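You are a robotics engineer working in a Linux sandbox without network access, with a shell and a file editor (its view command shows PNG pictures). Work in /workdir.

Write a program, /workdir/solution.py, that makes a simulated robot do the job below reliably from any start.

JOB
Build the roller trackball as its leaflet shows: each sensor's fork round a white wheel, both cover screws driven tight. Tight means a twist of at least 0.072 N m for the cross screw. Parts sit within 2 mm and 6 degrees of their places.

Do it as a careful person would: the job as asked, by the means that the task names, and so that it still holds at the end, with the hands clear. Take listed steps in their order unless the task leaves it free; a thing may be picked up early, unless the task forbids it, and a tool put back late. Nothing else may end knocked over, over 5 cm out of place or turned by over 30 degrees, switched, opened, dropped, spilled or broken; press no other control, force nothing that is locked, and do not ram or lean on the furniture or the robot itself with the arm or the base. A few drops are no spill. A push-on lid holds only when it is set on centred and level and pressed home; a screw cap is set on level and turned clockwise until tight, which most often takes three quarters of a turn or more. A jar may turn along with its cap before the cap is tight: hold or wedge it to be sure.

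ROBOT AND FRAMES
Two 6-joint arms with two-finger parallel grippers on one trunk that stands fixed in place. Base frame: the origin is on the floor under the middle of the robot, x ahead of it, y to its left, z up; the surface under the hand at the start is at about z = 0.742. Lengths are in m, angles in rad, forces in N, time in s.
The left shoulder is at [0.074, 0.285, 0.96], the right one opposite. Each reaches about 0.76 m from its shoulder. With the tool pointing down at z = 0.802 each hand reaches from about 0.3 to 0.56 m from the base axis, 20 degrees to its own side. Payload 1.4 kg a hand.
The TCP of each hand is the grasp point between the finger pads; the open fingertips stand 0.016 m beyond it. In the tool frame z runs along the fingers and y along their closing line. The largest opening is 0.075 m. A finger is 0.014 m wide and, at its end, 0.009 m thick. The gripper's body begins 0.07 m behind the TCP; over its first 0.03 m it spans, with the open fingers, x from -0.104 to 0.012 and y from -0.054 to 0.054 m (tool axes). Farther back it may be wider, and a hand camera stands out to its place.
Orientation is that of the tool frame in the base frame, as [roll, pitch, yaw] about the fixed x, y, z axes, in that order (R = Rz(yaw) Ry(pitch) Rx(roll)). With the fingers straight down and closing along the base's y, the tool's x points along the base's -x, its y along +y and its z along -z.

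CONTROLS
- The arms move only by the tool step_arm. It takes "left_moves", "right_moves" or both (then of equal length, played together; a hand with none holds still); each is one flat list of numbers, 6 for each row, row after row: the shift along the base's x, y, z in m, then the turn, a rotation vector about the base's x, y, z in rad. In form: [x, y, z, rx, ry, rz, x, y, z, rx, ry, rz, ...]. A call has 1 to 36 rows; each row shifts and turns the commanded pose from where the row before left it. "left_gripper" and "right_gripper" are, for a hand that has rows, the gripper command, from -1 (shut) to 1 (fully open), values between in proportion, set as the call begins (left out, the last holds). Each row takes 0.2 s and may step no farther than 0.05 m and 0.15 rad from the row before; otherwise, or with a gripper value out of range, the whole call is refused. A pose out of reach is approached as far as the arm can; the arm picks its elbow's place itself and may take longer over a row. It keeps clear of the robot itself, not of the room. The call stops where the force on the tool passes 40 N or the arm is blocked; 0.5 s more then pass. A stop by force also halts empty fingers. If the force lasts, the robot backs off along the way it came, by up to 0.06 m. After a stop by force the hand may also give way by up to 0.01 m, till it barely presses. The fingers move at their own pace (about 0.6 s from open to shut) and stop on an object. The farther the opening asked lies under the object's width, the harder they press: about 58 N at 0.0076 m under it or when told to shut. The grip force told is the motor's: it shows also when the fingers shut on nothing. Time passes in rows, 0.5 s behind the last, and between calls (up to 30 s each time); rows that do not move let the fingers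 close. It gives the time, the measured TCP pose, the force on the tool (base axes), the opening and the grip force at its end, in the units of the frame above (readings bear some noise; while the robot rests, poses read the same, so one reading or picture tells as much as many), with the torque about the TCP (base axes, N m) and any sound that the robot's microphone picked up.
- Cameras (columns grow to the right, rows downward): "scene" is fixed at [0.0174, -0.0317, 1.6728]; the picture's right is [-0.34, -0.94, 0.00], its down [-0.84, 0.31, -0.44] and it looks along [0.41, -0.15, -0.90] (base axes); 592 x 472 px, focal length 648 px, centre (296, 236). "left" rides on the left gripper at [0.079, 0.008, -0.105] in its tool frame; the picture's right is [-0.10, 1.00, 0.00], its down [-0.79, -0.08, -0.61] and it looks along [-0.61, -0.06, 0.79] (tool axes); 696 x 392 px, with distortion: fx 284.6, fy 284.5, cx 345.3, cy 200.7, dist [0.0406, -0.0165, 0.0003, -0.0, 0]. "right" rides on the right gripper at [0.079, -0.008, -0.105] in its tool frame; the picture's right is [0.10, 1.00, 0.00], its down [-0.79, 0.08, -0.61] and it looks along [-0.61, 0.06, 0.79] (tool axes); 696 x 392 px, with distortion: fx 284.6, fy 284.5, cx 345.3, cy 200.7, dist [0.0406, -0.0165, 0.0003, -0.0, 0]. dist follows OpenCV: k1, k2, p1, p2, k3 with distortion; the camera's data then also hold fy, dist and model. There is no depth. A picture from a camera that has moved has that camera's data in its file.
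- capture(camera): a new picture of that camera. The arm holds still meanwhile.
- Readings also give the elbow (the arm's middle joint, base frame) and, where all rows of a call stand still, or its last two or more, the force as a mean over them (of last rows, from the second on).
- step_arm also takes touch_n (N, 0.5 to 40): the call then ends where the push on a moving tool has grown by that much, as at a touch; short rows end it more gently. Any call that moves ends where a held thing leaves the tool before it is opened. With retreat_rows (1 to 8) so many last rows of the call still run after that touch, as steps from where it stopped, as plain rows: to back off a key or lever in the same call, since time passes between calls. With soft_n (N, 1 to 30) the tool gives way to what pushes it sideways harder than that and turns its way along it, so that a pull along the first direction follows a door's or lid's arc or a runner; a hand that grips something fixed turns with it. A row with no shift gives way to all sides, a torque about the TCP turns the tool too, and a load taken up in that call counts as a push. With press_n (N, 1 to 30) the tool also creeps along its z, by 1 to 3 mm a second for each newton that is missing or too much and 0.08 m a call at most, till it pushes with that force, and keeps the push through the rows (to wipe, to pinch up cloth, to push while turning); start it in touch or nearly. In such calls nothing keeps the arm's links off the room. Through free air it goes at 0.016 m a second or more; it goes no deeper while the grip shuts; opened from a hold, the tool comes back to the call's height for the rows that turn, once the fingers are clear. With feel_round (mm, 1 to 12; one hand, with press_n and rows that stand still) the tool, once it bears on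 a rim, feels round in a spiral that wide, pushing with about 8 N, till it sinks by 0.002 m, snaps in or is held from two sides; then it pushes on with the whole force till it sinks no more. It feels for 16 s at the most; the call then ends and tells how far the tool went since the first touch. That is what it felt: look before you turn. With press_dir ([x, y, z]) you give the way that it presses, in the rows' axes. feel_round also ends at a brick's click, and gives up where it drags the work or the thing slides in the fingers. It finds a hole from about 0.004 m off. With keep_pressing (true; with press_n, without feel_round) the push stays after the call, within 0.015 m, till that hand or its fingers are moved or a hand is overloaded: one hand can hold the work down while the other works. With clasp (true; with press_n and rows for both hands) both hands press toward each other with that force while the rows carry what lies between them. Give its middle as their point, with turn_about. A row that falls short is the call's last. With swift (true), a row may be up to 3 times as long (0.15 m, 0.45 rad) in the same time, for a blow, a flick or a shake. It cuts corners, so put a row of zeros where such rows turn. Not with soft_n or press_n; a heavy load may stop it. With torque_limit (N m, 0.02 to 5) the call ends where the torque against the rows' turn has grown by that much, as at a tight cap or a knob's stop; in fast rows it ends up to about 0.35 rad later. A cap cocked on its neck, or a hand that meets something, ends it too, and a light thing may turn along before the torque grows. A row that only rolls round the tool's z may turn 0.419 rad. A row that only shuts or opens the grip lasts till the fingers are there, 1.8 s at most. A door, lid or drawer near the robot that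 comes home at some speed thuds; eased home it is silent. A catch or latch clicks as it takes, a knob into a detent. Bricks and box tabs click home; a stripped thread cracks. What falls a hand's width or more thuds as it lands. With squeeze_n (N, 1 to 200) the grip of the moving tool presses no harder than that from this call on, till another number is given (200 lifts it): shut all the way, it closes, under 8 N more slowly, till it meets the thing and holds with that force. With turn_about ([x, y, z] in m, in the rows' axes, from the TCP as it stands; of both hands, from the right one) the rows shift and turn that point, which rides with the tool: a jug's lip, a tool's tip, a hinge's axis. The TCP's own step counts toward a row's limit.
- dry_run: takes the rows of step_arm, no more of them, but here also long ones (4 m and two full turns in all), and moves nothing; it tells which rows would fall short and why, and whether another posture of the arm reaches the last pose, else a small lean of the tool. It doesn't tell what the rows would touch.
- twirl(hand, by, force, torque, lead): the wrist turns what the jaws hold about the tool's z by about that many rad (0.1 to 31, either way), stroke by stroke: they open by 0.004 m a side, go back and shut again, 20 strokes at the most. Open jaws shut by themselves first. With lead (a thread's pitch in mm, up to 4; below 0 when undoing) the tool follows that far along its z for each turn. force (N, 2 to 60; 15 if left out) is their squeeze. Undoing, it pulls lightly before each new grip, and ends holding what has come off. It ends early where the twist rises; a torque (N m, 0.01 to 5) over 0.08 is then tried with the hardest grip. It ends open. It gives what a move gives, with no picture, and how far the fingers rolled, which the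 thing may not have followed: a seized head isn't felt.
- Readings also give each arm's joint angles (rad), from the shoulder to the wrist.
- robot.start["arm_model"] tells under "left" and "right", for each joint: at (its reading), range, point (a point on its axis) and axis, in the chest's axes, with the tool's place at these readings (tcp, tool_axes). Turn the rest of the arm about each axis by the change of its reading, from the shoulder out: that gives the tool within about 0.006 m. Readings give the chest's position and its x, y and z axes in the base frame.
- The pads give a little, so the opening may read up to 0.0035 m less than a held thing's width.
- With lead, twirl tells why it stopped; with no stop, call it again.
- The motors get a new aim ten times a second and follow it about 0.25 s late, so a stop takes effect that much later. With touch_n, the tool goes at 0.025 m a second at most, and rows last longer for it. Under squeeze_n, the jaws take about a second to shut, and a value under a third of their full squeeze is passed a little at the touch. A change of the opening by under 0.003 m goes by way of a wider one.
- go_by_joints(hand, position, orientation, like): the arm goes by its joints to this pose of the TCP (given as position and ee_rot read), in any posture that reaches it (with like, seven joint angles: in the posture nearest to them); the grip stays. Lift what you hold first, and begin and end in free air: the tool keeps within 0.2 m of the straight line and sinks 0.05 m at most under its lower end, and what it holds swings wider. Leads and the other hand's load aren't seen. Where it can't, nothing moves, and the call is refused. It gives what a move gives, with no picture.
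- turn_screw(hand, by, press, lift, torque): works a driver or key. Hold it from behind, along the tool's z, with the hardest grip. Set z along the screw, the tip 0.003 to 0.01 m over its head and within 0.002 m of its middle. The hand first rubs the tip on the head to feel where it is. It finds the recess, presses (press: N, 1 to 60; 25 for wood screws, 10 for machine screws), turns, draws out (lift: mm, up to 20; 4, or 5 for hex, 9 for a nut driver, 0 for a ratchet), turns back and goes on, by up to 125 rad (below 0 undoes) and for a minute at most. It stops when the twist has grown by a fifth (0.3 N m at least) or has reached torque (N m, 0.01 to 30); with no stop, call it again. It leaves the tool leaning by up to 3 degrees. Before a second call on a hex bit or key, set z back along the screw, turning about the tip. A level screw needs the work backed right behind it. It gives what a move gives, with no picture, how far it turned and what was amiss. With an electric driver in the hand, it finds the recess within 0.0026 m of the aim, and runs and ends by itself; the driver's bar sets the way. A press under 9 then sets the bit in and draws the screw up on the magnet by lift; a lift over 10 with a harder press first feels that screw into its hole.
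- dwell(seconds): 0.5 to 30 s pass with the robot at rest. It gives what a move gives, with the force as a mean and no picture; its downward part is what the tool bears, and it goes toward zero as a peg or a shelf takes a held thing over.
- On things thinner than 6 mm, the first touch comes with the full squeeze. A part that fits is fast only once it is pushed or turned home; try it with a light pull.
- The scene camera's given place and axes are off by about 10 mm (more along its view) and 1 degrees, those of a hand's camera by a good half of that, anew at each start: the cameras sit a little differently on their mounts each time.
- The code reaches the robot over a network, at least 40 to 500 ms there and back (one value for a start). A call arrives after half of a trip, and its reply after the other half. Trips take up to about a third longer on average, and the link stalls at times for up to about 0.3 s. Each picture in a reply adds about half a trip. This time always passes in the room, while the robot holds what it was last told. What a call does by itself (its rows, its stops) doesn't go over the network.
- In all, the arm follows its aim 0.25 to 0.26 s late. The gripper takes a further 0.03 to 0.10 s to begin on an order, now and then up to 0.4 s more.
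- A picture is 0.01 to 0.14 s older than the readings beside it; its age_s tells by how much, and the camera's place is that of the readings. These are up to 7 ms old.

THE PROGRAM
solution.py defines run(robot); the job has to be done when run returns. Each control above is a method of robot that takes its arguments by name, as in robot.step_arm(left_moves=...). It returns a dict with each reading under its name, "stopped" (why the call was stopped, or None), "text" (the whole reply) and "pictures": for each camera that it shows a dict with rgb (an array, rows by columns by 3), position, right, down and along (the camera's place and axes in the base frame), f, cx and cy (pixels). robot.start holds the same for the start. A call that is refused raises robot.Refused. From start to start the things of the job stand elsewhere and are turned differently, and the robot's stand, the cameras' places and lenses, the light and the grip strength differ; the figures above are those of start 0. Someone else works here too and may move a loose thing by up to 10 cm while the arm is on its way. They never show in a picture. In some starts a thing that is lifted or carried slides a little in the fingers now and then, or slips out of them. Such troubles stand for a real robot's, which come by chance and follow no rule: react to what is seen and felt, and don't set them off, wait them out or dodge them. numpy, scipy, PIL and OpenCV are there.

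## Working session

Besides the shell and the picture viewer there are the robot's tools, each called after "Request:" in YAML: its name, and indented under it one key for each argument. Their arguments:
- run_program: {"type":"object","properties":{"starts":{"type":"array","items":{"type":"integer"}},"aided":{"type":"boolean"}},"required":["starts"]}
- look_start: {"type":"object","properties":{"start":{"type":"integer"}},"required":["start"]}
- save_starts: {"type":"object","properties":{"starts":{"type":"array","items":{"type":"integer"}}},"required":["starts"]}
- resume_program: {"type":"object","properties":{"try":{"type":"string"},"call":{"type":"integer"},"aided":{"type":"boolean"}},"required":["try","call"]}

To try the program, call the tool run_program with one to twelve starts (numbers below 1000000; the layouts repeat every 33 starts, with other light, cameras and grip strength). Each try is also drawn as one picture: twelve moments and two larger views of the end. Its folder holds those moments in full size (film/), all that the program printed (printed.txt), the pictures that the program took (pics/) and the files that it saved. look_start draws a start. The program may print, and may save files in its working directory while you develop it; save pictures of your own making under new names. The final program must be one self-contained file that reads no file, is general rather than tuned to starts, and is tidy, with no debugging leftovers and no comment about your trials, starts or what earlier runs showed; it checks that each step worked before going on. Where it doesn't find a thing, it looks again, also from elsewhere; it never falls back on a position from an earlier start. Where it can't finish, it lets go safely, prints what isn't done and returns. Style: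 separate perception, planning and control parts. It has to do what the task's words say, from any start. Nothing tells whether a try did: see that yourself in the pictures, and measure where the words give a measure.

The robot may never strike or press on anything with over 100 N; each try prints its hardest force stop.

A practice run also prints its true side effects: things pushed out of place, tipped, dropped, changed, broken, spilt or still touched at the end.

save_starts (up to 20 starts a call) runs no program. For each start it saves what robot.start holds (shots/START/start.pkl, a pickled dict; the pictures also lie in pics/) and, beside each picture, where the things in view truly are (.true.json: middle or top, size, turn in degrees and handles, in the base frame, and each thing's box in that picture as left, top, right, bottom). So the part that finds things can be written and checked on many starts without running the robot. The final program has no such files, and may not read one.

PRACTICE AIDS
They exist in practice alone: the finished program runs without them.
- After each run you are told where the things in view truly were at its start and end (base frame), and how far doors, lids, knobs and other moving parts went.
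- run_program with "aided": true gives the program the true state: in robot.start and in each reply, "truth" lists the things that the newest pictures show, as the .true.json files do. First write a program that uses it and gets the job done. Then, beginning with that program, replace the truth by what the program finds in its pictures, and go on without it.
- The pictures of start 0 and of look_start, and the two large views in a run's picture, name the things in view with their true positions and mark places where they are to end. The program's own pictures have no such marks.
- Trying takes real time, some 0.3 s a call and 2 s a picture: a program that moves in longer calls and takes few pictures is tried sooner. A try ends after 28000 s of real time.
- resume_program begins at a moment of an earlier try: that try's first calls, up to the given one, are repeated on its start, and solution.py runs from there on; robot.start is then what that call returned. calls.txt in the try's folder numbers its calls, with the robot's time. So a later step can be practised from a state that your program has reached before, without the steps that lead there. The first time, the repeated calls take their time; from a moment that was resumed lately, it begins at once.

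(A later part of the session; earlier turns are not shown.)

```bash
cd /workdir; cat src/a_geometry.py src/b_shapes.py src/c_chain.py
```

```text
"""Builds the roller trackball.

The file has four parts: geometry (frames and the shapes of the things), perception
(fitting those shapes to the hand cameras' pictures), planning (grasps, reach, clearance)
and control (moving the soft arms, and the steps of the job).
Poses are 4 x 4 matrices in metres; shapes are written down in millimetres.
"""
import functools
import itertools

import cv2
import numpy as np
from scipy.optimize import least_squares
from scipy.spatial import ConvexHull, cKDTree
from scipy.spatial.transform import Rotation

MM = 1e-3
DEG = np.pi / 180
TABLE = 0.742
HANDS = ("left", "right")
UP = np.array([0.0, 0.0, 1.0])


# ======================================================================================
# Geometry
# ======================================================================================

def skew(v):
    return np.array([[0, -v[2], v[1]], [v[2], 0, -v[0]], [-v[1], v[0], 0]])


def rotation(vector):
    angle = np.linalg.norm(vector)
    if angle < 1e-12:
        return np.eye(3)
    k = skew(np.asarray(vector) / angle)
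    return np.eye(3) + np.sin(angle) * k + (1 - np.cos(angle)) * k @ k


def turn_of(matrix):
    """The rotation vector of a rotation matrix (or of a pose)."""
    sines = np.array([matrix[2, 1] - matrix[1, 2], matrix[0, 2] - matrix[2, 0], matrix[1, 0] - matrix[0, 1]]) / 2
    angle = np.arctan2(np.linalg.norm(sines), (np.trace(matrix[:3, :3]) - 1) / 2)
    return sines / np.sinc(angle / np.pi) if angle < 3 else Rotation.from_matrix(matrix[:3, :3]).as_rotvec()


def pose(position=(0, 0, 0), matrix=np.eye(3)):
    result = np.eye(4)
    result[:3, :3] = matrix
    result[:3, 3] = position
    return result


def shift(x=0.0, y=0.0, z=0.0):
    return pose((x, y, z))


def turn(x=0.0, y=0.0, z=0.0):
    return pose(matrix=rotation((x, y, z)))


def flat(x, y, yaw, z=TABLE):
    return pose((x, y, z), rotation((0, 0, yaw)))


def inverse(frame):
    return pose(-frame[:3, :3].T @ frame[:3, 3], frame[:3, :3].T)


def apply(frame, points):
    """Points carried by a pose, or by each of many poses."""
    offset = frame[:3, 3] if frame.ndim == 2 else frame[..., None, :3, 3]
    return np.asarray(points) @ np.swapaxes(frame[..., :3, :3], -1, -2) + offset


def nudge(step):
    """The pose of a six-vector: shift, then rotation vector."""
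    return pose(step[:3], rotation(step[3:6]))


def step_of(frame):
    return np.r_[frame[:3, 3], turn_of(frame)]


def gap_between(start, end):
    """Shift and turn, in the base's axes, that take one pose to another."""
    return np.r_[end[:3, 3] - start[:3, 3], turn_of(end[:3, :3] @ start[:3, :3].T)]


def moved_by(frame, step):
    return pose(frame[:3, 3] + step[:3], rotation(step[3:6]) @ frame[:3, :3])


def blend(start, end, share):
    return moved_by(start, gap_between(start, end) * share)


def adjoint(frame):
    """The matrix that carries a small step from a frame's own axes into its parent's."""
    matrix = frame[:3, :3]
    return np.block([[matrix, skew(frame[:3, 3]) @ matrix], [np.zeros((3, 3)), matrix]])


def yaw_of(frame):
    return np.arctan2(frame[1, 0], frame[0, 0])


def wrap(angle, period=2 * np.pi):
    return (angle + period / 2) % period - period / 2


def unit(vector):
    return vector / np.linalg.norm(vector, axis=-1, keepdims=True)


class Shape:
    """A union of convex pieces, each (corner points in mm, material); clarity is how well its edges tend to show."""

    def __init__(self, pieces, spacing=1.5, clarity=1.0):
        self.pieces, self.materials, self.clarity = pieces, [material for _, material in pieces], clarity
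        self.corners = np.vstack([points for points, _ in pieces]) * MM
        self.planes, self.middles, self.radii = [], [], []
        ends, shares, faces = [], [], []
        first = 0
        for points, _ in pieces:
            points = np.asarray(points, float) * MM
            hull = ConvexHull(points)
            self.planes.append(np.unique(hull.equations.round(7), axis=0))
            self.middles.append((points.min(0) + points.max(0)) / 2)
            self.radii.append(np.linalg.norm(points - self.middles[-1], axis=1).max())
            for face, neighbours in enumerate(hull.neighbors):
                for corner, other in enumerate(neighbours):
                    normals = hull.equations[[face, other], :3]
                    if other < face or normals[0] @ normals[1] > 0.99999:
                        continue
                    a, b = np.delete(hull.simplices[face], corner)
                    count = max(1, int(np.linalg.norm(points[a] - points[b]) / MM / spacing + 0.37))
                    ends += [(first + a, first + b)] * count
                    shares += list((np.arange(count) + 0.5) / count)
                    faces += [normals] * count
            first += len(points)
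        self.middles, self.radii = np.array(self.middles), np.array(self.radii)
        self.ends, self.shares, self.faces = np.array(ends), np.array(shares)[:, None], np.array(faces)
        a, b = self.corners[self.ends[:, 0]], self.corners[self.ends[:, 1]]
        self.points, self.tangents = a + (b - a) * self.shares, unit(b - a)
        self.sharp = (self.faces[:, 0] * self.faces[:, 1]).sum(1) < 0.85

    def outline(self, eye):
        """Indices of the edge points that face the eye: creases and silhouettes."""
        facing = np.einsum("nkj,nj->nk", self.faces, eye - self.points) > 0
        return np.flatnonzero((facing[:, 0] != facing[:, 1]) | (facing[:, 0] & self.sharp))

    def cast(self, eye, rays):
        """For unit rays from the eye: distance, piece and normal of the first hit."""
        depth = np.full(len(rays), np.inf)
        piece = np.full(len(rays), -1)
        normal = np.zeros((len(rays), 3))
        offsets = self.middles - eye
        near = (offsets ** 2).sum(1)[:, None] - (offsets @ rays.T) ** 2 < self.radii[:, None] ** 2
        for index in np.flatnonzero(near.any(1)):
            chosen, planes = np.flatnonzero(near[index]), self.planes[index]
            slope = rays[chosen] @ planes[:, :3].T + 1e-12
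            reach = -(planes[:, :3] @ eye + planes[:, 3]) / slope
            entries = np.where(slope < 0, reach, -np.inf)
            face = entries.argmax(1)
            entry = entries[np.arange(len(chosen)), face]
            hit = (entry < np.where(slope > 0, reach, np.inf).min(1)) & (entry > 0) & (entry < depth[chosen])
            chosen = chosen[hit]
            depth[chosen], piece[chosen], normal[chosen] = entry[hit], index, planes[face[hit], :3]
        return depth, piece, normal

    def gap(self, points, cap):
        """About how far points are from the shape, up to a cap; negative inside it."""
        gaps = np.full(len(points), cap)
        near = np.flatnonzero(((points > self.corners.min(0) - cap) & (points < self.corners.max(0) + cap)).all(1))
        for planes, middle, radius in zip(self.planes, self.middles, self.radii) if len(near) else ():
            chosen = near[((points[near] - middle) ** 2).sum(1) < (radius + cap) ** 2]
            gaps[chosen] = np.minimum(gaps[chosen], (points[chosen] @ planes[:, :3].T + planes[:, 3]).max(1))
        return gaps


def box(xs, ys, zs, material):
    return np.array(list(itertools.product(xs, ys, zs)), float), material


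def rod(stations, material, axis=2, at=(0, 0), sides=20):
    """A turned piece along one axis, from (place on the axis, radius) stations."""
    angles = np.arange(sides) * 2 * np.pi / sides
    grow = 2 / (1 + np.cos(np.pi / sides))
    points = np.array([(at[0] + grow * radius * np.cos(a), at[1] + grow * radius * np.sin(a), place)
                       for place, radius in stations for a in angles])
    return np.roll(points, (axis + 1) % 3, axis=1), material


def wall(inner, outer, span, foot, top, bevel, material):
    """A wall across x whose top is bevelled (by width and depth) toward its inner face."""
    way = np.sign(outer - inner)
    profile = [(inner, foot), (outer, foot), (outer, top), (inner + way * bevel[0], top), (inner, top - bevel[1])]
    return np.array([(x, y, z) for x, z in profile for y in span], float), material


def placed(pieces, x=0.0, y=0.0, z=0.0, yaw=0.0):
    frame = flat(x, y, yaw * DEG, z)
    return [(apply(frame, points), material) for points, material in pieces]


def mirrored(pieces):
    """The pieces reflected in the housing's diagonal."""
    return [(points[:, [1, 0, 2]] * [-1, -1, 1], material) for points, material in pieces]
COLOURS = {name: np.array(rgb, float) for name, rgb in dict(
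    table=(.55, .65, .68), grey=(.33, .33, .35), white=(.85, .85, .82), green=(.1, .55, .22),
    black=(.06, .06, .06), finger=(.13, .13, .13), steel=(.62, .6, .56), seal=(.5, .08, .1),
    brass=(.8, .6, .15), blue=(.2, .4, .68), red=(.8, .08, .1), cream=(.92, .88, .78),
    ring=(.18, .18, .18), hollow=(.3, .36, .38), rubber=(.16, .14, .12), handle=(.15, .28, .62),
    zinc=(.3, .28, .26), chrome=(np.nan, np.nan, np.nan)).items()}


def cradle(floor, drop, material):
    """The pair of bearing seats that carries a roller along x."""
    side = [wall(7.95, 10.48, (-16.4, -12.0), floor, 18.95 - drop, (1.05, 1.3), material)]
    seat = [box((12.0, 16.4), (-7.95, 7.95), (floor, 10.3 - drop), material),
            wall(16.57, 18.9, (-7.04, 7.04), floor, 14.6 - drop, (0.8, 1.2), material)]
    seat += placed(side, yaw=90) + [(points * [1, -1, 1], material) for points, _ in placed(side, yaw=90)]
    return seat + placed(seat, yaw=180)


def housing_pieces():
    pieces = [box((-55, 55), (-55, 55), (0, 6.1), "grey")]
    socket = []
    for yaw, inner, half in ((0, 8.42, 7.9), (90, 5.38, 10.94), (180, 8.42, 7.9), (270, 5.38, 10.94)):
        pieces += placed([box((50.3, 56), (-56, 56), (0, 21.7), "grey"),
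                          box((50.3, 53), (-53, 53), (21.7, 25.4), "grey")], yaw=yaw)
        top = 11.06 if yaw == 270 else 17.0
        socket += placed([wall(inner, inner + 2.52, (-half, half), 6.1, top, (0.9, 0.9), "green")], yaw=yaw)
    for at in SCREW_HOLES:
        pieces += [rod([(6.1, 7), (41, 7)], "grey", at=at), rod([(40, 3.1), (41.02, 3.1)], "black", at=at, sides=12)]
    half = placed(cradle(6.1, 0, "white"), 0, 24) + placed(socket, 27, 41)
    return pieces + half + mirrored(half) + placed(cradle(6.1, 0, "white"), 16.97, -16.97, yaw=45)


def rest_pieces():
    pieces = [box((-112, 112), (-52, 52), (0, 5), "blue")]
    for x in REST_CRADLES:
        pieces += placed(cradle(5, 1.05, "blue"), x, -11.75, yaw=90)
    return pieces + [rod([(5, 6), (12, 6)], "blue", at=at) for at in REST_POSTS]


def roller_pieces(drum):
    pieces = [rod([(-12.15, 5.8), (12.15, 5.8)], drum, 0)]
    for way in (1, -1):
        pieces += [rod([(way * 12.15, 7.1), (way * 16.1, 7.1)], "steel", 0),
                   rod([(way * 12.12, 6.6), (way * 16.13, 6.6)], "seal", 0),
                   rod([(way * 14.0, 3.5), (way * 16.16, 3.5)], "steel", 0, sides=12)]
    return pieces


def cover_pieces():
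    holes = [rod([(22, 2.9), (23.12, 2.9)], "black", at=at, sides=12) for at in SCREW_HOLES]
    return holes + [box((-56, 56), (-56, 56), (0, 23.1), "cream"), rod([(23.1, 28.9), (31.2, 28.9)], "ring", sides=32),
                    rod([(23.1, 22.5), (31.22, 22.5)], "hollow", sides=32)]


def ball_pieces():
    return [rod([(25.2 * np.sin(a), 25.2 * np.cos(a)) for a in np.linspace(-1.45, 1.45, 15)], "red", sides=28)]


def finger_pieces(opening):
    """Both fingers in the tool's frame, at an opening in mm."""
    tip = [(3.44, 0.05, 15.05), (-6.09, 0.05, 14.87), (5.38, 2.35, 16.05), (-6.09, 2.35, 13.87),
           (-18.61, -0.05, -0.12), (-16.61, 3.35, -0.12)]
    knee = [(4.54, 2, -9.39), (4.24, 7.5, -9.39), (-27.1, 0.56, -9.39), (-19.1, 7.5, -9.39)]
    root = [(5, 3, -50), (-64.28, 3.23, -50), (5.7, 23.2, -50.3), (-52.3, 20, -50.3), (4, 26, -60),
            (-52.3, 23, -60), (4, 6, -58), (-64.28, 6, -58)]
    return [((np.array(points) + [0, opening / 2, 0]) * [1, way, 1], "finger")
            for way in (1, -1) for points in (tip + knee, knee + root)]


@functools.lru_cache(maxsize=None)
def jaws(opening):
    """The fingers and the palm, at an opening in mm."""
    return Shape(finger_pieces(opening) + [box((-104, 12), (-54, 54), (-100, -60), "finger")], 2)


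SCREW_HOLES = ((41.05, -41.05), (-41.05, 41.05))
REST_CRADLES = (-92.55, -41.24, 9.88)
REST_POSTS = ((56.3, -39.85), (98.3, -39.85))
COVER_FOOT = 21.7
BALL_HEIGHT = 37.7

HOUSING = Shape(housing_pieces())
REST = Shape(rest_pieces())
COVER = Shape(cover_pieces())
BALL = Shape(ball_pieces(), 3, 0.5)
CLOSED = Shape([box((-56, 56), (-56, 56), (0, COVER_FOOT), "grey")] + placed(cover_pieces(), z=COVER_FOOT)
               + placed(ball_pieces(), z=BALL_HEIGHT))
IDLER = Shape(roller_pieces("brass"), 1)
ENCODER = Shape(roller_pieces("steel") + [rod([(16.1, 2.2), (26, 2.2)], "steel", 0, sides=12),
                                          rod([(26, 10.15), (28, 10.15)], "white", 0, sides=24)], 1)
SENSOR = Shape([box((-7.8, 7.8), (-4.7, 2.75), (0, 27.1), "black"), box((-7.8, 7.8), (2.75, 4.7), (0, 27.6), "green"),
                box((-7, 7), (-4.7, 2.75), (27.1, 27.8), "green"), box((2.4, 6.2), (-11, -4.7), (8, 16.5), "black"),
                box((-6.2, -2.4), (-11, -4.7), (8, 16.5), "black")], 1, 0.8)
SCREW = Shape([rod([(-4, 4.4), (-0.8, 4.4), (0, 3.9)], "zinc"), rod([(-20, 2.5), (-4, 2.5)], "zinc")], 0.8, 0.7)
DRIVER = Shape([rod([(102, 0.8), (97.9, 3.05), (86.2, 3.05)], "rubber", 0, sides=10),
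                rod([(86.2, 3.05), (-0.7, 3.05)], "chrome", 0, sides=10),
                rod([(-0.7, 7.2), (-1.9, 11.2), (-6.9, 13.35), (-19.3, 11.9)], "handle", 0),
                rod([(-19.3, 11.9), (-24.7, 12.7)], "handle", 0),
                rod([(-24.7, 12.7), (-42, 15.9), (-56, 16.2), (-85.6, 16.3)], "rubber", 0),
                rod([(-85.6, 16.3), (-95, 15.9), (-100.2, 11), (-101.5, 8.6)], "handle", 0)], 2)


def spot(x, y, z, yaw=0.0):
    """A level pose from millimetres and degrees."""
    return flat(x * MM, y * MM, yaw * DEG, z * MM)


# Where the parts wait on the blue rest, and where they belong in the housing.
ROLLER_RESTS = [spot(x, -11.75, 17.2, 90) for x in REST_CRADLES]
SCREW_RESTS = [spot(x, y, 25.5) for x, y in REST_POSTS]
BALL_REST = spot(78.3, 24.2, 32.6)
ENCODER_SEATS = [spot(0, 24, 17.8), spot(-24, 0, 17.8, -90)]
IDLER_SEAT = spot(16.97, -16.97, 17.8, 45)
SENSOR_SEATS = [spot(27, 41, 6.1), spot(-41, -27, 6.1, 90)]
BALL_SEAT = spot(0, 0, BALL_HEIGHT)
COVER_SEAT = spot(0, 0, COVER_FOOT)
SCREW_SEATS = [spot(*hole, 53) for hole in SCREW_HOLES]
DRIVER_TIP = np.array([102 * MM, 0, 0])


LYING_DRIVER = spot(0, 0, 14) @ turn(y=4 * DEG)

LOADED_REST = Shape(rest_pieces() + [(apply(frame, points * MM) / MM, material) for shape, frame in zip(
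    (ENCODER, ENCODER, IDLER), ROLLER_RESTS) for points, material in shape.pieces])


def turns_about(axis, angles):
    k = skew(axis)
    return np.eye(3) + np.sin(angles)[..., None, None] * k + (1 - np.cos(angles))[..., None, None] * (k @ k)


def dot(a, b):
    return (a * b).sum(-1)


def angle_about(axis, a, b):
    return np.arctan2(dot(axis, np.cross(a, b)), dot(a, b))


class Chain:
    """An arm's kinematics: a base yaw, three parallel pitch joints, a wrist yaw and a roll."""

    JOINTS = [0, 1, 3, 4, 5, 6]

    def __init__(self, model, chest):
        self.zero = np.array(model["at"])[self.JOINTS]
        self.limits = np.array(model["range"])[self.JOINTS]
        self.points = np.array(model["point"])[self.JOINTS] + chest
        self.axes = unit(np.array(model["axis"])[self.JOINTS])
        self.tool = pose(np.array(model["tcp"]) + chest, Rotation.from_matrix(np.array(model["tool_axes"]).T).as_matrix())
        self.base = self.points[0] * [1, 1, 0]
        wrist = self.points[5] + self.axes[5] * dot(self.points[4] - self.points[5], self.axes[5])
        self.wrist = apply(inverse(self.tool), wrist)
        self.shoulder = np.array([np.linalg.norm((self.points[1] - self.base)[:2]), self.points[1, 2]])
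        self.links = np.linalg.norm(np.diff(self.points[1:4], axis=0), axis=1)
        side, across = self.plane(self.tool, wrist)[1:]
        self.knuckle = np.array([across, np.cross(across, side)]) @ (self.points[3] - wrist)
        self.signs = np.sign(dot(self.axes, np.array([UP, side, side, side, across, self.tool[:3, 2]])))
        self.origin = self.angles(self.tool)
        self.limits[2, 0] = self.zero[2] - self.origin[2] + 0.2

    def plane(self, tool, wrist):
        """The arm's plane (outward and sideways) and the wrist yaw's axis."""
        outward = unit((wrist - self.base) * [1, 1, 0])
        side = np.cross(UP, outward)
        return outward, side, unit(np.cross(tool[..., :3, 2], side))

    def angles(self, tool):
        wrist = tool[..., :3, :3] @ self.wrist + tool[..., :3, 3]
        outward, side, across = self.plane(tool, wrist)
        knuckle = wrist + self.knuckle[0] * across + self.knuckle[1] * np.cross(across, side)
        reach = dot(knuckle - self.base, outward) - self.shoulder[0] + 1j * (knuckle[..., 2] - self.shoulder[1])
        upper, fore = self.links
        cosine = (np.abs(reach) ** 2 - upper ** 2 - fore ** 2) / (2 * upper * fore)
        elbow = np.arccos(np.clip(cosine, -1, 1))
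        lift = -np.angle(reach * np.conj(upper + fore * np.exp(-1j * elbow)))
        return np.stack([np.arctan2(outward[..., 1], outward[..., 0]), lift, elbow,
                         angle_about(side, outward, across) - lift - elbow,
                         angle_about(across, side, tool[..., :3, 2]),
                         angle_about(tool[..., :3, 2], across, -tool[..., :3, 0])], -1)

    def solve(self, tool):
        """Joint angles for one pose or many; they lie beyond their limits where it is out of reach."""
        joints = self.zero + self.signs * (self.angles(tool) - self.origin)
        middle = self.limits.mean(1)
        return middle + wrap(joints - middle)

    def forward(self, joints):
        """The tool's pose, and each joint's point and axis, for one set of angles or many."""
        matrix, offset = np.eye(3), np.zeros(np.shape(joints)[:-1] + (3,))
        points, axes = [], []
        for index, (point, axis) in enumerate(zip(self.points, self.axes)):
            points.append(matrix @ point + offset)
            matrix = matrix @ turns_about(axis, (joints - self.zero)[..., index])
            offset = points[-1] - matrix @ point
            axes.append(matrix @ axis)
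        tool = np.zeros(offset.shape[:-1] + (4, 4)) + np.eye(4)
        tool[..., :3, :3], tool[..., :3, 3] = matrix @ self.tool[:3, :3], matrix @ self.tool[:3, 3] + offset
        return tool, np.stack(points, -2), np.stack(axes, -2)

    def tool_at(self, joints):
        return self.forward(joints)[0]

    def jacobian(self, joints):
        tool, points, axes = self.forward(joints)
        return np.vstack([np.cross(axes, tool[:3, 3] - points).T, axes.T])

    def leeway(self, joints):
        """How far the nearest joint is from its limit; negative where out of reach."""
        return np.minimum(joints - self.limits[:, 0], self.limits[:, 1] - joints).min(-1)
```

```bash
cd /workdir; cat src/d_match.py src/e_world.py
```

```text
# ======================================================================================
# Perception
# ======================================================================================

class Picture:
    """A hand camera's picture, with its colours scaled so that the table has its usual tint."""

    def __init__(self, data, gain=np.ones(3)):
        self.rgb = data["rgb"].astype(np.float32) / 255 * np.float32(gain)
        self.focal = np.array([data["f"], data.get("fy", data["f"])])
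        self.centre = np.array([data["cx"], data["cy"]])
        self.distortion = np.array(data.get("dist", np.zeros(5)), float)
        self.height, self.width = self.rgb.shape[:2]
        self.softened = {}

    def rebalance(self, gain):
        self.rgb, self.softened = self.rgb * np.float32(gain), {}

    def project(self, points):
        """Pixels of points that are given in the camera's frame."""
        x, y = np.moveaxis(points[..., :2] / np.maximum(points[..., 2:], 1e-3), -1, 0)
        k1, k2, p1, p2, k3 = self.distortion
        r2 = np.minimum(x * x + y * y, 3.0)
        scale = 1 + r2 * (k1 + r2 * (k2 + r2 * k3))
        bent = np.stack([x * scale + 2 * p1 * x * y + p2 * (r2 + 2 * x * x),
                         y * scale + 2 * p2 * x * y + p1 * (r2 + 2 * y * y)], -1)
        return bent * self.focal + self.centre

    def rays(self, pixels):
        """Unit rays, in the camera's frame, through pixels."""
        pixels = np.asarray(pixels, float).reshape(-1, 2)
        rays = np.c_[(pixels - self.centre) / self.focal, np.ones(len(pixels))]
        for _ in range(4):
            rays[:, :2] += (pixels - self.project(rays)) / self.focal
        return unit(rays)

    def holds(self, pixels, margin=3):
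        return ((pixels > margin) & (pixels < [self.width - 1 - margin, self.height - 1 - margin])).all(-1)

    def sample(self, pixels, blur=0.0):
        """Colours at a two-dimensional array of pixels."""
        if blur not in self.softened:
            self.softened[blur] = cv2.GaussianBlur(self.rgb, (0, 0), blur) if blur else self.rgb
        return cv2.remap(self.softened[blur], pixels.astype(np.float32), None, cv2.INTER_LINEAR,
                         borderMode=cv2.BORDER_REPLICATE)


def cast_into(bodies, rays, up):
    """Depth and expected colour along camera rays; bodies are (shape, pose in the camera's frame)."""
    depth = np.full(len(rays), np.inf)
    colour = np.tile(COLOURS["table"], (len(rays), 1))
    for shape, frame in bodies:
        reach, piece, normal = shape.cast(inverse(frame)[:3, 3], rays @ frame[:3, :3])
        hit = reach < depth
        light = 0.55 + 0.45 * np.clip(normal[hit] @ (up @ frame[:3, :3]), 0, 1)
        depth[hit] = reach[hit]
        colour[hit] = np.array([COLOURS[name] for name in shape.materials])[piece[hit]] * light[:, None]
    return depth, colour


class Edges:
    """The edges that a shape should show in a picture, with the change of colour across each."""

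    def __init__(self, picture, shape, frame, others, up):
        self.picture = picture
        index = shape.outline(inverse(frame)[:3, 3])
        points = apply(frame, shape.points[index])
        tangents = shape.tangents[index] @ frame[:3, :3].T
        sideways = np.cross(tangents, unit(points))
        keep = (points[:, 2] > 0.02) & picture.holds(picture.project(points)) & (np.linalg.norm(sideways, axis=1) > 0.2)
        index, points, tangents, sideways = index[keep], points[keep], tangents[keep], unit(sideways[keep])
        rays, count = unit(points), len(points)
        aside = sideways * 0.7 / picture.focal[0]
        depth, colour = cast_into([(shape, frame)] + list(others),
                                  unit(np.vstack([rays, rays - aside, rays + aside])), up)
        before, after = colour[count:2 * count], colour[2 * count:]
        change = (after - before) / (0.25 + (after + before).mean(1, keepdims=True) / 2)
        change = change + 1.0 * (change - change.mean(1, keepdims=True))
        shiny = np.isnan(change[:, 0])
        depth = depth.reshape(3, count) - np.linalg.norm(points, axis=1)
        stepped = np.abs(np.minimum(depth[1], 1) - np.minimum(depth[2], 1)) > 1.5 * MM
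        plain = np.isnan(before[:, 0]) != np.isnan(after[:, 0])
        keep = (depth[0] > -0.15 * MM) & np.where(shiny, stepped | plain, np.linalg.norm(change, axis=1) > 0.42)
        self.index, self.shiny = index[keep], shiny[keep]
        self.change = unit(np.where(shiny[:, None], 1.0, change)[keep])
        self.points = shape.points[self.index]
        self.pixels = picture.project(points[keep])
        along = unit(picture.project(points[keep] + 1e-4 * tangents[keep]) - self.pixels)
        self.normals = np.c_[-along[:, 1], along[:, 0]]
        flip = ((picture.project(points[keep] + 1e-4 * sideways[keep]) - self.pixels) * self.normals).sum(1) < 0
        self.normals[flip] *= -1

    def response(self, reach, blur):
        """How well the picture shows each edge, at offsets along its normal."""
        offsets = np.arange(-reach - 1, reach + 1.01, 0.5)
        line = self.pixels[:, None] + offsets[None, :, None] * self.normals[:, None]
        along = self.normals[:, None, ::-1] * [1, -1]
        profile = sum(self.picture.sample(line + k * along, blur) for k in (-0.9, 0, 0.9)) / 3
        slope = (profile[:, 2:] - profile[:, :-2]) * (1 + blur) / (0.25 + profile.mean((1, 2)))[:, None, None]
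        response = np.einsum("nkc,nc->nk", slope, self.change)
        response[self.shiny] = np.linalg.norm(slope[self.shiny], axis=2)
        return offsets[1:-1], response

    def search(self, reach, blur):
        """Finds each edge's nearest strong match: sets its offset (pixels) and its weight."""
        offsets, response = self.response(reach, blur)
        left, middle, right = response[:, :-2], response[:, 1:-1], response[:, 2:]
        merit = np.where((middle >= left) & (middle > right), np.clip(middle, 0, 0.6), 0)
        best = (merit * np.exp(-0.5 * (offsets[1:-1] / (0.7 * reach)) ** 2)).argmax(1)
        rows = np.arange(len(best))
        left, middle, right = left[rows, best], middle[rows, best], right[rows, best]
        self.offsets = offsets[1:-1][best] + np.clip(0.25 * (right - left) / np.maximum(2 * middle - left - right, 1e-6), -0.5, 0.5)
        self.weights = np.clip((merit[rows, best] - 0.04) / 0.16, 0, 1)
        self.targets = self.pixels + self.offsets[:, None] * self.normals

    def best_shift(self, reach):
        """The shift of the whole outline, in pixels, at which the picture agrees with it most."""
        offsets, response = self.response(int(1.42 * reach) + 1, 1.0)
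        response = np.clip(response, -0.1, 0.3)
        grid = np.array(list(itertools.product(np.arange(-reach, reach + 0.1), repeat=2)))
        column = np.rint((self.normals @ grid.T - offsets[0]) * 2).astype(int)
        merit = np.take_along_axis(response, column, 1).sum(0)
        return grid[(merit * (1 - 0.1 * (grid ** 2).sum(1) / reach ** 2)).argmax()]

    def misfit(self, frame):
        """Residuals (pixels) at a pose, and their derivatives by a step in the shape's own frame."""
        points = apply(frame, self.points)
        residuals = ((self.picture.project(points) - self.targets) * self.normals).sum(1)
        scaled = self.normals * self.picture.focal / points[:, 2:]
        gradient = np.c_[scaled, -(scaled * points[:, :2]).sum(1) / points[:, 2]] @ frame[:3, :3]
        return residuals, np.c_[gradient, np.cross(self.points, gradient)]


class Fit:
    """A shape's pose in a camera's frame, how sure it is, and what share of its edges was found."""

    def __init__(self, frame, information=np.zeros((6, 6)), share=0.0, count=0):
        self.frame, self.information, self.share, self.count = frame, information, share, count


def fit_shape(picture, shape, guess, spread, others=(), up=None, reach=6, start=None):
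    """Refines a guessed pose; spread is its uncertainty (six values or a covariance, own frame)."""
    up = guess[:3, 2] if up is None else up
    prior = np.linalg.inv(np.diag(np.square(spread)) if np.ndim(spread) == 1 else spread)
    frame, swell = guess if start is None else start, 0.0
    for stage, (width, blur) in enumerate([(4, 1.0), (2.5, 0.6), (1.5, 0.0), (1.5, 0.0)]):
        edges = Edges(picture, shape, frame, others, up)
        if len(edges.index) < 8:
            return Fit(guess)
        slid = np.zeros(len(edges.index))
        if stage == 0 and reach > 2:
            slide = edges.best_shift(reach)
            edges.pixels, slid = edges.pixels + slide, edges.normals @ slide
        edges.search(width, blur)
        polarity = np.where(edges.shiny, 0, edges.change.sum(1) / np.sqrt(3))
        noise = 0.25 * np.sqrt(1 + len(edges.index) / 25) * (1 + blur)
        for iteration in range(5):
            residuals, slopes = edges.misfit(frame)
            residuals = residuals + swell * polarity
            judged = residuals + slid if iteration == 0 else residuals
            weights = edges.weights / (1 + (judged / (0.3 * width)) ** 2) ** 2 / noise ** 2
            slopes = np.c_[slopes, polarity]
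            normal = slopes.T @ (slopes * weights[:, None])
            pull = slopes.T @ (residuals * weights) + np.r_[prior @ step_of(inverse(guess) @ frame), swell * 25]
            normal[6, 6] += 25
            information = normal[:6, :6] - np.outer(normal[6, :6], normal[6, :6]) / normal[6, 6]
            normal[:6, :6] += prior
            step = -np.linalg.solve(normal, pull)
            frame, swell = frame @ nudge(step), swell + step[6]
    found = edges.weights * (np.abs(residuals) < 0.8)
    return Fit(frame, information, found.mean() / shape.clarity, found.sum())


def refit(picture, shape, guess, spread, others, up, reach, start=None):
    """Fits once with a wide search and, where that was wide, again from its result."""
    fit = fit_shape(picture, shape, guess, spread, others, up, reach, start)
    return fit_shape(picture, shape, guess, spread, others, up, 3, fit.frame) if reach > 4 else fit


class Thing:
    """A thing's shape and its pose, in the base frame or on the thing or hand that carries it."""

    lost, tight, grip = False, False, None

    def __init__(self, name, shape, frame, carrier=None):
        self.name, self.shape, self.frame, self.carrier = name, shape, frame, carrier

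    def where(self):
        return self.frame if self.carrier is None else self.carrier.where() @ self.frame

    def root(self):
        """The thing on the table, or the hand, that bears this one."""
        return self.carrier.root() if isinstance(self.carrier, Thing) else self.carrier or self

    def hand_over(self, carrier):
        """Changes the carrier and keeps the place."""
        self.frame = self.where() if carrier is None else inverse(carrier.where()) @ self.where()
        self.carrier = carrier

    def hold(self, hand, grip, place):
        """Takes the thing as gripped at a place; the jaws centre and square what they close on."""
        offset = step_of(inverse(hand.where()) @ place @ grip.frame) * [1, 0, 1, 0, 1, self.shape in (COVER, HOUSING)]
        self.carrier, self.frame, self.grip = hand, nudge(offset) @ inverse(grip.frame), grip

    def correct(self, step):
        self.frame = self.frame @ nudge(step)


class Hand:
    """Where a hand truly is: its joint readings, their errors, and its camera's true mount."""

    # A joint's error has a lasting part, a part that grows with its angle, and a passing part.
    LASTING = np.array([20, 30, 30, 50, 50, 60]) * 1e-3
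    GROWING = np.array([25, 30, 30, 30, 30, 20]) * 1e-3
    PASSING = np.array([4, 6, 6, 6, 5, 5]) * 1e-3
    USUAL = np.array([0.5, 0.5, 1.6, 1.0, 1.57, 0.0])

    def __init__(self, name, start):
        self.name = name
        self.chain = Chain(start["arm_model"][name], np.array(start["chest position"]))
        self.errors = np.zeros(18)
        self.note(start)
        self.last_seen = self.read
        data = start["pictures"][name]
        axes = Rotation.from_matrix(np.array([data["right"], data["down"], data["along"]]).T).as_matrix()
        self.mount = inverse(self.chain.tool_at(self.read)) @ pose(data["position"], axes)
        self.mount_spread = None
        self.gain = np.ones(3)

    def note(self, reply):
        tool = pose(reply[self.name + "_position"], Rotation.from_euler("xyz", reply[self.name + "_ee_rot"]).as_matrix())
        self.read, self.opening = self.chain.solve(tool), reply[self.name + "_width"]

    def true_of(self, read):
        return read + self.errors[:6] + self.errors[6:12] * (read - self.USUAL) + self.errors[12:]

    def read_of(self, joints):
        return (joints - self.errors[:6] - self.errors[12:] + self.errors[6:12] * self.USUAL) / (1 + self.errors[6:12])

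    def joints(self):
        return self.true_of(self.read)

    def where(self):
        return self.chain.tool_at(self.joints())

    def shape(self):
        return jaws(round(self.opening / MM * 2) / 2)

    def correct(self, step):
        self.errors += step

    def calibrate(self, picture):
        """Works out the camera's mount from how it sees the fingers."""
        guess, spread, starts = inverse(self.mount), self.mount_spread, [(0, 3)]
        if spread is None:
            spread = adjoint(self.mount) @ np.diag(np.square([4e-3, 4e-3, 10e-3, 0.01, 0.01, 0.01])) @ adjoint(self.mount).T
            starts = [(depth, 30) for depth in range(-18, 19, 6)]
        fit = max((refit(picture, self.shape(), guess, spread, (), -guess[:3, 2], reach, shift(z=depth * MM) @ guess)
                   for depth, reach in starts), key=lambda fit: fit.share)
        if fit.share > 0.52:
            self.mount = inverse(fit.frame)
            self.mount_spread = np.linalg.inv(np.linalg.inv(spread) + 0.5 * fit.information)


class View:
    """A picture together with the hand that took it and the readings of that moment."""

    def __init__(self, hand, picture):
        self.hand, self.picture = hand, picture
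        self.read, self.jaws = hand.read, hand.shape()

    def open(self):
        return open_pixels(self)

    def tints(self):
        return tints_of(self)

    def joints(self):
        return self.hand.true_of(self.read)

    def camera(self):
        return self.hand.chain.tool_at(self.joints()) @ self.hand.mount

    def shows(self, points):
        """Which of some points lie in the picture and not behind the hand's own fingers."""
        local = apply(inverse(self.camera()), points)
        pixels = self.picture.project(local)[None].astype(np.float32)
        return (cv2.remap(self.open, pixels, None, cv2.INTER_NEAREST)[0] > 0) & (local[:, 2] > 0.02)


class World:
    """What the program believes: a Kalman filter over the arms' errors and the things on the table."""

    LYING = np.array([0, 0, 0.2 * MM, 0.1 * DEG, 0.1 * DEG, 0])

    def __init__(self, start):
        self.hands = {name: Hand(name, start) for name in HANDS}
        self.things = {}
        self.slots = {}
        self.covariance = np.zeros((0, 0))
        for hand in self.hands.values():
            self.enrol(hand, np.r_[Hand.LASTING, Hand.GROWING, Hand.PASSING])

    def enrol(self, owner, spread):
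        """Starts afresh the filter's estimate of a hand or a thing."""
        if owner not in self.slots:
            self.slots[owner] = np.arange(len(spread)) + len(self.covariance)
            self.covariance = np.pad(self.covariance, (0, len(spread)))
        slot = self.slots[owner]
        self.covariance[slot], self.covariance[:, slot] = 0, 0
        self.covariance[slot, slot] = np.square(spread)

    def set_down(self, thing, slack=5 * MM):
        """Takes a thing as lying on the table, about where it is believed to be."""
        thing.hand_over(None)
        self.things[thing.name], thing.lost = thing, False
        self.enrol(thing, np.hypot(self.LYING, [slack, slack, 0, 0, 0, slack * 10]))
        if thing.shape is DRIVER:
            self.loosen(thing, [0, 0, 1.5 * MM, 0, 2 * DEG, 0])
        if thing.shape is BALL:
            self.loosen(thing, [0, 0, 3 * MM, 0, 0, 0])

    def loosen(self, thing, spread):
        slot = self.slots[thing]
        self.covariance[slot, slot] += np.square(spread)

    def turn_over(self, thing, angle):
        """Turns the frame of a thing on the table about its upright axis, and its uncertainty with it."""
        slot, back = self.slots[thing], adjoint(turn(z=-angle))
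        thing.frame = thing.frame @ turn(z=angle)
        self.covariance[slot] = back @ self.covariance[slot]
        self.covariance[:, slot] = self.covariance[:, slot] @ back.T

    def age(self, view):
        """The passing part of an arm's errors fades as the arm moves on."""
        hand, slot = view.hand, self.slots[view.hand][12:]
        keep = np.exp(-np.abs(view.read - hand.last_seen).max() / 0.7 - 0.015)
        hand.last_seen = view.read
        hand.errors[12:] *= keep
        self.covariance[slot] *= keep
        self.covariance[:, slot] *= keep
        self.covariance[slot, slot] += (1 - keep ** 2) * Hand.PASSING ** 2

    def bodies(self, view, without=None):
        """Everything that may hide an edge, in the camera's frame."""
        back = inverse(view.camera())
        bodies = [(thing.shape, back @ thing.where()) for thing in self.things.values()
                  if without is None or thing.name != without.name]
        bodies += [(hand.shape(), back @ hand.where()) for hand in self.hands.values() if hand is not view.hand]
        return bodies + [(view.jaws, inverse(view.hand.mount))]

    def sensitivity(self, view, thing):
        """How the thing's pose in the picture changes with each entry of the filter."""
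        matrix = np.zeros((6, len(self.covariance)))
        if thing in self.slots:
            matrix[:, self.slots[thing]] = np.eye(6)
        chain, joints = view.hand.chain, view.joints()
        moving = adjoint(inverse(thing.frame) @ pose(chain.tool_at(joints)[:3, 3])) @ chain.jacobian(joints)
        matrix[:, self.slots[view.hand]] = -np.hstack([moving, moving * (view.read - Hand.USUAL), moving])
        return matrix

    def doubt(self, view, thing):
        """The covariance of a thing's pose in a picture, in the thing's own frame."""
        matrix = self.sensitivity(view, thing)
        return matrix @ self.covariance @ matrix.T + np.diag(np.square([0.1 * MM] * 3 + [0.05 * DEG] * 3))

    def match(self, view, thing, spread, start=None):
        """Fits a thing's shape to a picture, without changing any belief."""
        back = inverse(view.camera())
        guess = back @ thing.where()
        doubt = np.sqrt(np.diag(spread)[:3].max()) if np.ndim(spread) == 2 else max(spread[:3])
        reach = int(np.clip(2.5 * doubt * view.picture.focal[0] / np.linalg.norm(guess[:3, 3]), 3, 16))
        return refit(view.picture, thing.shape, guess, spread, self.bodies(view, thing), back[:3, 2],
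                     reach if start is None else 3, start)

    def observe(self, view, thing, start=None, least=0.45):
        """Updates the filter from a thing on the table; returns its fit if the picture shows it."""
        matrix, spread = self.sensitivity(view, thing), self.doubt(view, thing)
        fit = self.match(view, thing, spread, start)
        if fit.share < least or fit.count < 15:
            return None
        precision = np.linalg.inv(spread)
        gain = self.covariance @ matrix.T @ precision
        change = gain @ step_of(inverse(thing.frame) @ view.camera() @ fit.frame)
        self.covariance -= gain @ (spread - np.linalg.inv(precision + fit.information)) @ gain.T
        for owner, slot in self.slots.items():
            if getattr(owner, "carrier", None) is None:
                owner.correct(change[slot])
        return fit

    def inspect(self, view, thing, spread, least=0.33):
        """Updates a thing's pose on its carrier; returns its fit if the picture shows it."""
        fit = self.match(view, thing, spread)
        if fit.share < least or fit.count < 10:
            return None
        thing.frame = inverse(thing.carrier.where()) @ view.camera() @ fit.frame
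        return fit
```

```bash
cd /workdir; cat src/f_search.py src/g_survey.py
```

```text
UNSEEN, BARE, DARK, PALE, BLUE, GREEN, RED, OTHER = range(8)
TINTS = dict(grey=DARK, black=DARK, ring=DARK, rubber=DARK, chrome=DARK, cream=PALE, white=PALE, blue=BLUE,
             handle=BLUE, green=GREEN, red=RED)
AGREEMENT = np.maximum(np.eye(8), 0.1)
AGREEMENT[BARE, BARE + 1:] = AGREEMENT[BARE + 1:, BARE] = -0.3
AGREEMENT[:, UNSEEN] = 0.2


class Grid:
    """Square cells over the part of the table that the arms can reach."""

    CORNER = np.array([0.05, -0.68])

    def __init__(self, cell):
        self.cell = cell
        self.size = (round(0.78 / cell), round(1.3 / cell))

    def places(self, cells):
        return self.CORNER + (np.asarray(cells) + 0.5) * self.cell

    def cells(self, places):
        index = ((np.asarray(places)[..., :2] - self.CORNER) / self.cell).astype(int)
        return np.clip(index[..., 0], 0, self.size[0] - 1), np.clip(index[..., 1], 0, self.size[1] - 1)

    def disc(self, radius):
        return cv2.getStructuringElement(cv2.MORPH_ELLIPSE, (2 * round(radius / self.cell) + 1,) * 2)


CHART = Grid(3 * MM)


def silhouette(picture, bodies, margin, tint=None):
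    """The pixels that bodies (shape, pose in the camera's frame) cover, or only their pieces of one tint."""
    mask = np.zeros((picture.height, picture.width), np.uint8)
    for shape, frame in bodies:
        for points, material in shape.pieces:
            points = apply(frame, points * MM)
            points = points[points[:, 2] > 0.01]
            if len(points) > 2 and tint in (None, TINTS.get(material)):
                pixels = np.clip(picture.project(points), -2000, 2000).round().astype(np.int32)
                cv2.fillConvexPoly(mask, cv2.convexHull(pixels), 1)
    return cv2.dilate(mask, np.ones((2 * margin + 1,) * 2, np.uint8)) > 0


def chart_of(view, image, height):
    """An image redrawn from above, as if all that it shows lay at one height over the table."""
    places = CHART.places(np.indices(CHART.size).reshape(2, -1).T)
    points = np.c_[places, np.full(len(places), TABLE + height)]
    camera = view.camera()
    local = apply(inverse(camera), points)
    pixels = view.picture.project(local)
    steep = np.linalg.norm(places - camera[:2, 3], axis=1) < 2.0 * (camera[2, 3] - TABLE)
    pixels[~steep | (local[:, 2] < 0.5 * np.linalg.norm(local, axis=1))] = -1
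    return cv2.remap(image, pixels.reshape(*CHART.size, 2).astype(np.float32), None, cv2.INTER_NEAREST)


def open_pixels(view):
    """A mask of the pixels that the camera's own hand leaves free."""
    mask = silhouette(view.picture, [(view.jaws, inverse(view.hand.mount))], 5)
    rows = np.flatnonzero(mask.mean(1) > 0.45)
    mask[rows[0] if len(rows) else -40:] = True
    return np.uint8(~mask)


def work_area(view):
    """The colours that a picture shows in the middle of the table."""
    rgb = chart_of(view, view.picture.rgb * view.open[..., None], 0)
    rows, columns = CHART.cells([(0.22, -0.5), (0.5, 0.3)])
    rgb = rgb[slice(*rows), slice(*columns)]
    return rgb[rgb.min(2) > 0.15]


def white_balance(views):
    """The gains that give the commonest colour in a camera's pictures the table's tint."""
    rgb = np.vstack([work_area(view) for view in views]) / COLOURS["table"]
    tint = np.log(rgb[:, [0, 2]] / rgb[:, 1:2])
    counts, reds, blues = np.histogram2d(*tint.T, bins=60, range=[(-0.3, 0.3)] * 2)
    red, blue = np.unravel_index(cv2.GaussianBlur(counts, (0, 0), 2).argmax(), counts.shape)
    usual = tint[np.linalg.norm(tint - [reds[red], blues[blue]], axis=1) < 0.06].mean(0)
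    return np.exp([-usual[0], 0, -usual[1]])


def tints_of(view):
    """Sorts the pixels of a picture from high up into a few classes of colour."""
    rgb = work_area(view) / COLOURS["table"]
    plain = rgb[np.abs(np.log(rgb / rgb[:, 1:2])).max(1) < 0.05, 1]
    table = COLOURS["table"] * (np.percentile(plain, 60) if len(plain) > 50 else 1.0)
    level = np.log(cv2.GaussianBlur(view.picture.rgb, (0, 0), 0.7) / table + 0.15)
    light, red, blue = level[..., 1], level[..., 0] - level[..., 1], level[..., 2] - level[..., 1]
    tints = np.select([view.open == 0, red > 0.55, (red < -0.18) & (blue < -0.15), (blue > 0.13) & (red < -0.06),
                       (red > 0.07) & (blue > -0.35) & (light > np.where(blue < -0.09, -0.5, 0.15)),
                       light < -0.8, np.abs(blue) > 0.16,
                       red > 0.04 + 0.04 * np.clip(light + 0.4, 0, 0.5)],
                      [UNSEEN, RED, GREEN, BLUE, PALE, DARK, OTHER, DARK], BARE)
    return tints.astype(np.uint8)


@functools.lru_cache(maxsize=None)
def sketch(shape):
    """A shape from above: points on it and round it, their classes of colour, and their weights."""
    low, high = shape.corners.min(0) - 14 * MM, shape.corners.max(0) + 14 * MM
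    places = np.array(list(itertools.product(*(np.arange(low[k], high[k], 3.5 * MM) for k in (0, 1)))))
    depth, piece, _ = shape.cast(50 * UP, unit(np.c_[places, np.full(len(places), -50)]))
    tints = np.array([TINTS.get(shape.materials[index], OTHER) if index >= 0 else BARE for index in piece])
    heights = 50 - depth[piece >= 0]
    gaps, nearest = cKDTree(places[piece >= 0]).query(places)
    keep = (tints != OTHER) & ((piece >= 0) | ((gaps > 6 * MM) & (gaps < 13 * MM)))
    weights = np.bincount(tints[keep])[tints[keep]] ** -0.5
    return np.c_[places, heights[nearest]][keep], tints[keep], weights / weights.sum()


def agreement(view, shape, frames):
    """How well a picture's colours agree with a shape at each of some poses."""
    points, expected, weights = sketch(shape)
    local = apply(inverse(view.camera()) @ np.array(frames), points)
    seen = cv2.remap(view.tints, view.picture.project(local).astype(np.float32), None, cv2.INTER_NEAREST)
    return AGREEMENT[expected, seen] @ weights


def propose_large(view, shape, lying):
    """Poses at which a large shape's colours agree with the picture, the best first."""
    points, expected, weights = sketch(shape)
    chart = chart_of(view, view.tints, apply(lying, points)[:, 2].mean())
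    layers = {tint: cv2.blur(np.float32(AGREEMENT[tint, chart]), (3, 3))[::2, ::2] for tint in set(expected)}
    half = int(np.linalg.norm(points[:, :2], axis=1).max() / (2 * CHART.cell)) + 1
    yaws, scores = np.arange(0, 360, 7.5) * DEG, []
    for yaw in yaws:
        cells = np.rint(apply(turn(z=yaw), points)[:, :2] / (2 * CHART.cell)).astype(int) + half
        scores.append(0)
        for tint, layer in layers.items():
            kernel = np.zeros((2 * half + 1,) * 2, np.float32)
            np.add.at(kernel, tuple(cells[expected == tint].T), weights[expected == tint])
            scores[-1] = scores[-1] + cv2.filter2D(layer, -1, kernel, borderType=cv2.BORDER_CONSTANT)
    scores, found = np.array(scores), []
    floor = max(0.42, 0.75 * scores.max())
    while len(found) < 4 and scores.max() > floor:
        index, row, column = np.unravel_index(scores.argmax(), scores.shape)
        scores[np.abs(wrap(yaws - yaws[index])) < 0.7, max(row - 10, 0):row + 11, max(column - 10, 0):column + 11] = 0
        frame = flat(*CHART.places((2 * row, 2 * column)), yaws[index])
        for step in (5, 5, 2.5, 2.5):
            tries = [frame @ spot(x, y, 0, 0.7 * yaw) for x, y, yaw in itertools.product((0, -step, step), repeat=3)]
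            frame = tries[agreement(view, shape, np.array(tries) @ lying).argmax()]
        found.append(frame @ lying)
    return found


def propose_small(view, tints, tint, height, areas):
    """Places, at a height over the table, of the blobs of one colour and of a fitting area."""
    _, _, stats, middles = cv2.connectedComponentsWithStats(cv2.dilate(np.uint8(tints == tint), np.ones((2, 2))))
    camera, found = view.camera(), []
    for (_, _, width, tall, area), middle in zip(stats[1:], middles[1:]):
        local = view.picture.rays(middle - 0.5)[0]
        ray = camera[:3, :3] @ local
        reach = (TABLE + height - camera[2, 3]) / min(ray[2], -1e-3)
        size = area * (reach / view.picture.focal[0]) ** 2 * local[2] ** 3
        if ray[2] < -0.42 and areas[0] < size / MM ** 2 < areas[1] and area > 0.3 * max(width, tall) ** 2:
            found.append(camera[:3, 3] + reach * ray)
    return found


def levelled(frame, lying=np.eye(4)):
    """The nearest pose at which a thing lies on the table in its usual way."""
    frame = frame @ inverse(lying)
    return flat(*frame[:2, 3], yaw_of(frame)) @ lying


def footprint(thing):
    outline = np.int32(CHART.cells(apply(thing.where(), thing.shape.corners)))[::-1].T.copy()
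    return cv2.fillConvexPoly(np.zeros(CHART.size, np.uint8), cv2.convexHull(outline), 1) > 0


def large_patches(mask, area):
    _, labels, stats, _ = cv2.connectedComponentsWithStats(np.uint8(mask))
    return (labels > 0) & (stats[labels, cv2.CC_STAT_AREA] * CHART.cell ** 2 > area)


class Survey:
    """Finds the things of the job in views from high up, and charts whatever else is in the way."""

    PROPOSED = np.diag(np.square([5 * MM, 5 * MM, 1 * MM, 0.2 * DEG, 0.5 * DEG, 4 * DEG]))

    def __init__(self, world):
        self.world, self.views = world, []
        self.heights = np.zeros(CHART.size)
        self.bare = np.zeros(CHART.size, bool)
        self.wanted = [Thing("housing", HOUSING, None), Thing("cover", COVER, None),
                       Thing("rest", LOADED_REST, None), Thing("driver", DRIVER, None)]

    def take_in(self, views):
        """Works through a new set of views."""
        self.views = views
        for hand in self.world.hands.values():
            own = [view for view in views if view.hand is hand]
            if own and hand.mount_spread is None:
                hand.gain = white_balance(own)
                for view in own:
                    view.picture.rebalance(hand.gain)
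                    hand.calibrate(view.picture)
                    del view.open
        unseen = set(self.wanted)
        for least, things in ((0.62, self.wanted), (0.47, unseen)):
            for view in views if things else ():
                self.world.age(view)
                unseen -= {thing for thing in list(things) if self.sight(view, thing, least)}
        for cover in self.wanted:
            if cover.shape is COVER and cover not in unseen and self.hole_shade(cover, np.pi / 2) < self.hole_shade(cover, 0):
                self.world.turn_over(cover, np.pi / 2)
        return [thing.name for thing in unseen]

    def hole_shade(self, cover, angle):
        """How light the views are where the cover's holes would be, were it turned by an angle."""
        holes = apply(cover.where() @ turn(z=angle), np.c_[SCREW_HOLES, (23.1, 23.1)] * MM)
        around = np.array(list(itertools.product(np.arange(-3, 3.1) * MM, np.arange(-3, 3.1) * MM, [0])))
        shades = [view.picture.sample(view.picture.project(apply(inverse(view.camera()), hole + around * scale))[None]).mean(-1)
                  for view in self.views for hole in holes[view.shows(holes)] for scale in (1, 3)]
        return np.median([near.min() / np.median(wide) for near, wide in zip(shades[::2], shades[1::2])] or [1])

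    def sight(self, view, thing, least):
        """Looks for a large thing where it is believed to be, then all over the picture."""
        world, known = self.world, thing.name in self.world.things
        if known:
            doubt = world.doubt(view, thing)
            if view.shows(apply(thing.where(), thing.shape.points)).mean() < 0.3 and not thing.lost:
                return False
            if np.diag(doubt)[:2].max() < (9 * MM) ** 2 and world.observe(view, thing, least=least - 0.08):
                return True
        lying = LYING_DRIVER if thing.shape is DRIVER else np.eye(4)
        trials = [Thing(thing.name, thing.shape, frame) for frame in propose_large(view, thing.shape, lying)]
        fits = [world.match(view, trial, world.doubt(view, trial) + self.PROPOSED) for trial in trials]
        fit = max(fits, key=lambda fit: fit.share * np.sqrt(fit.count), default=None)
        if fit is None or fit.share < least or fit.count < 130:
            return False
        frame = view.camera() @ fit.frame
        if known and thing.shape is COVER and abs(wrap(yaw_of(frame) - yaw_of(thing.frame))) > 0.8:
            frame = frame @ turn(z=np.pi / 2 * np.round((yaw_of(thing.frame) - yaw_of(frame)) / (np.pi / 2)))
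        step = step_of(inverse(thing.frame) @ frame) if known else None
        if not known or step @ np.linalg.solve(doubt + self.PROPOSED, step) > 25:
            thing.frame = levelled(frame, lying)
            world.set_down(thing, 0.05)
        return world.observe(view, thing, inverse(view.camera()) @ frame, least - 0.08) is not None

    def unexplained(self, view, tint=None):
        """A picture's classes of colour, without the pixels in which known things (or their pieces of a tint) show."""
        return np.where(silhouette(view.picture, self.world.bodies(view), 4, tint), np.uint8(UNSEEN), view.tints)

    def blobs(self, tint, height, areas):
        """Places where the views agree on a blob of one colour that no known thing explains, the surest first."""
        sightings, charts = [], []
        for view in self.views:
            tints = self.unexplained(view, tint)
            sightings += propose_small(view, tints, tint, height, areas)
            charts.append(chart_of(view, tints, height))
        ranked = []
        while sightings:
            gaps = np.linalg.norm(np.array(sightings)[:, None] - sightings, axis=2)
            gaps = gaps[(gaps < 12 * MM).sum(1).argmax()]
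            place = np.median(np.array(sightings)[gaps < 12 * MM], 0)
            open_views = sum(chart[CHART.cells(place)] != UNSEEN for chart in charts)
            ranked.append(((gaps < 12 * MM).sum() / (open_views + 1.5), place))
            sightings = [sighting for sighting, gap in zip(sightings, gaps) if gap > 20 * MM]
        return [place for merit, place in sorted(ranked, key=lambda entry: -entry[0]) if merit > 0.12]

    def identify(self, view, shape, place, lyings=(np.eye(4),)):
        """The best fit of a small shape near a place, over its yaws and its ways of lying."""
        trials = [Thing("unknown", shape, flat(*place[:2], yaw * DEG) @ lying)
                  for lying in lyings for yaw in range(0, 360, 360 if shape is BALL else 20)]
        spread = np.diag(np.square([5 * MM, 5 * MM, 4 * MM if shape is BALL else 1 * MM, 1 * DEG, 1 * DEG, 10 * DEG]))
        return max((self.world.match(view, trial, spread) for trial in trials), key=lambda fit: fit.share * np.sqrt(fit.count))

    def chart(self):
        """Charts the bare table, and how high the things may be that hide the rest of it."""
        bare, busy = np.zeros(CHART.size, bool), np.zeros(CHART.size, bool)
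        for view in self.views:
            chart = chart_of(view, self.unexplained(view), 0)
            bare |= cv2.morphologyEx(np.uint8(chart == BARE), cv2.MORPH_OPEN, CHART.disc(9 * MM)) > 0
            busy |= chart > BARE
        for thing in self.world.things.values():
            bare |= cv2.dilate(np.uint8(footprint(thing)), CHART.disc(12 * MM)) > 0
        far = CHART.places(np.indices(CHART.size).transpose(1, 2, 0))[..., 0] > 0.62
        bare &= ~far | large_patches(bare, 0.01)
        solid = np.uint8((busy | far) & ~bare & (np.cumsum(bare, 0) > 8))
        solid = cv2.morphologyEx(solid, cv2.MORPH_OPEN, CHART.disc(12 * MM))
        depth = cv2.distanceTransform(solid, cv2.DIST_L2, 5) * CHART.cell
        signs = large_patches(solid & far, 0.02)
        for row in range(len(signs) - 2, 0, -1):
            signs[row] |= signs[row + 1] & (solid[row] > 0)
        depth = np.maximum(depth, np.cumsum(signs, 0) * CHART.cell)
        self.heights = np.minimum(np.maximum(np.minimum(6 * depth, 0.04), 2.75 * depth), 0.27)
        self.bare = bare
```

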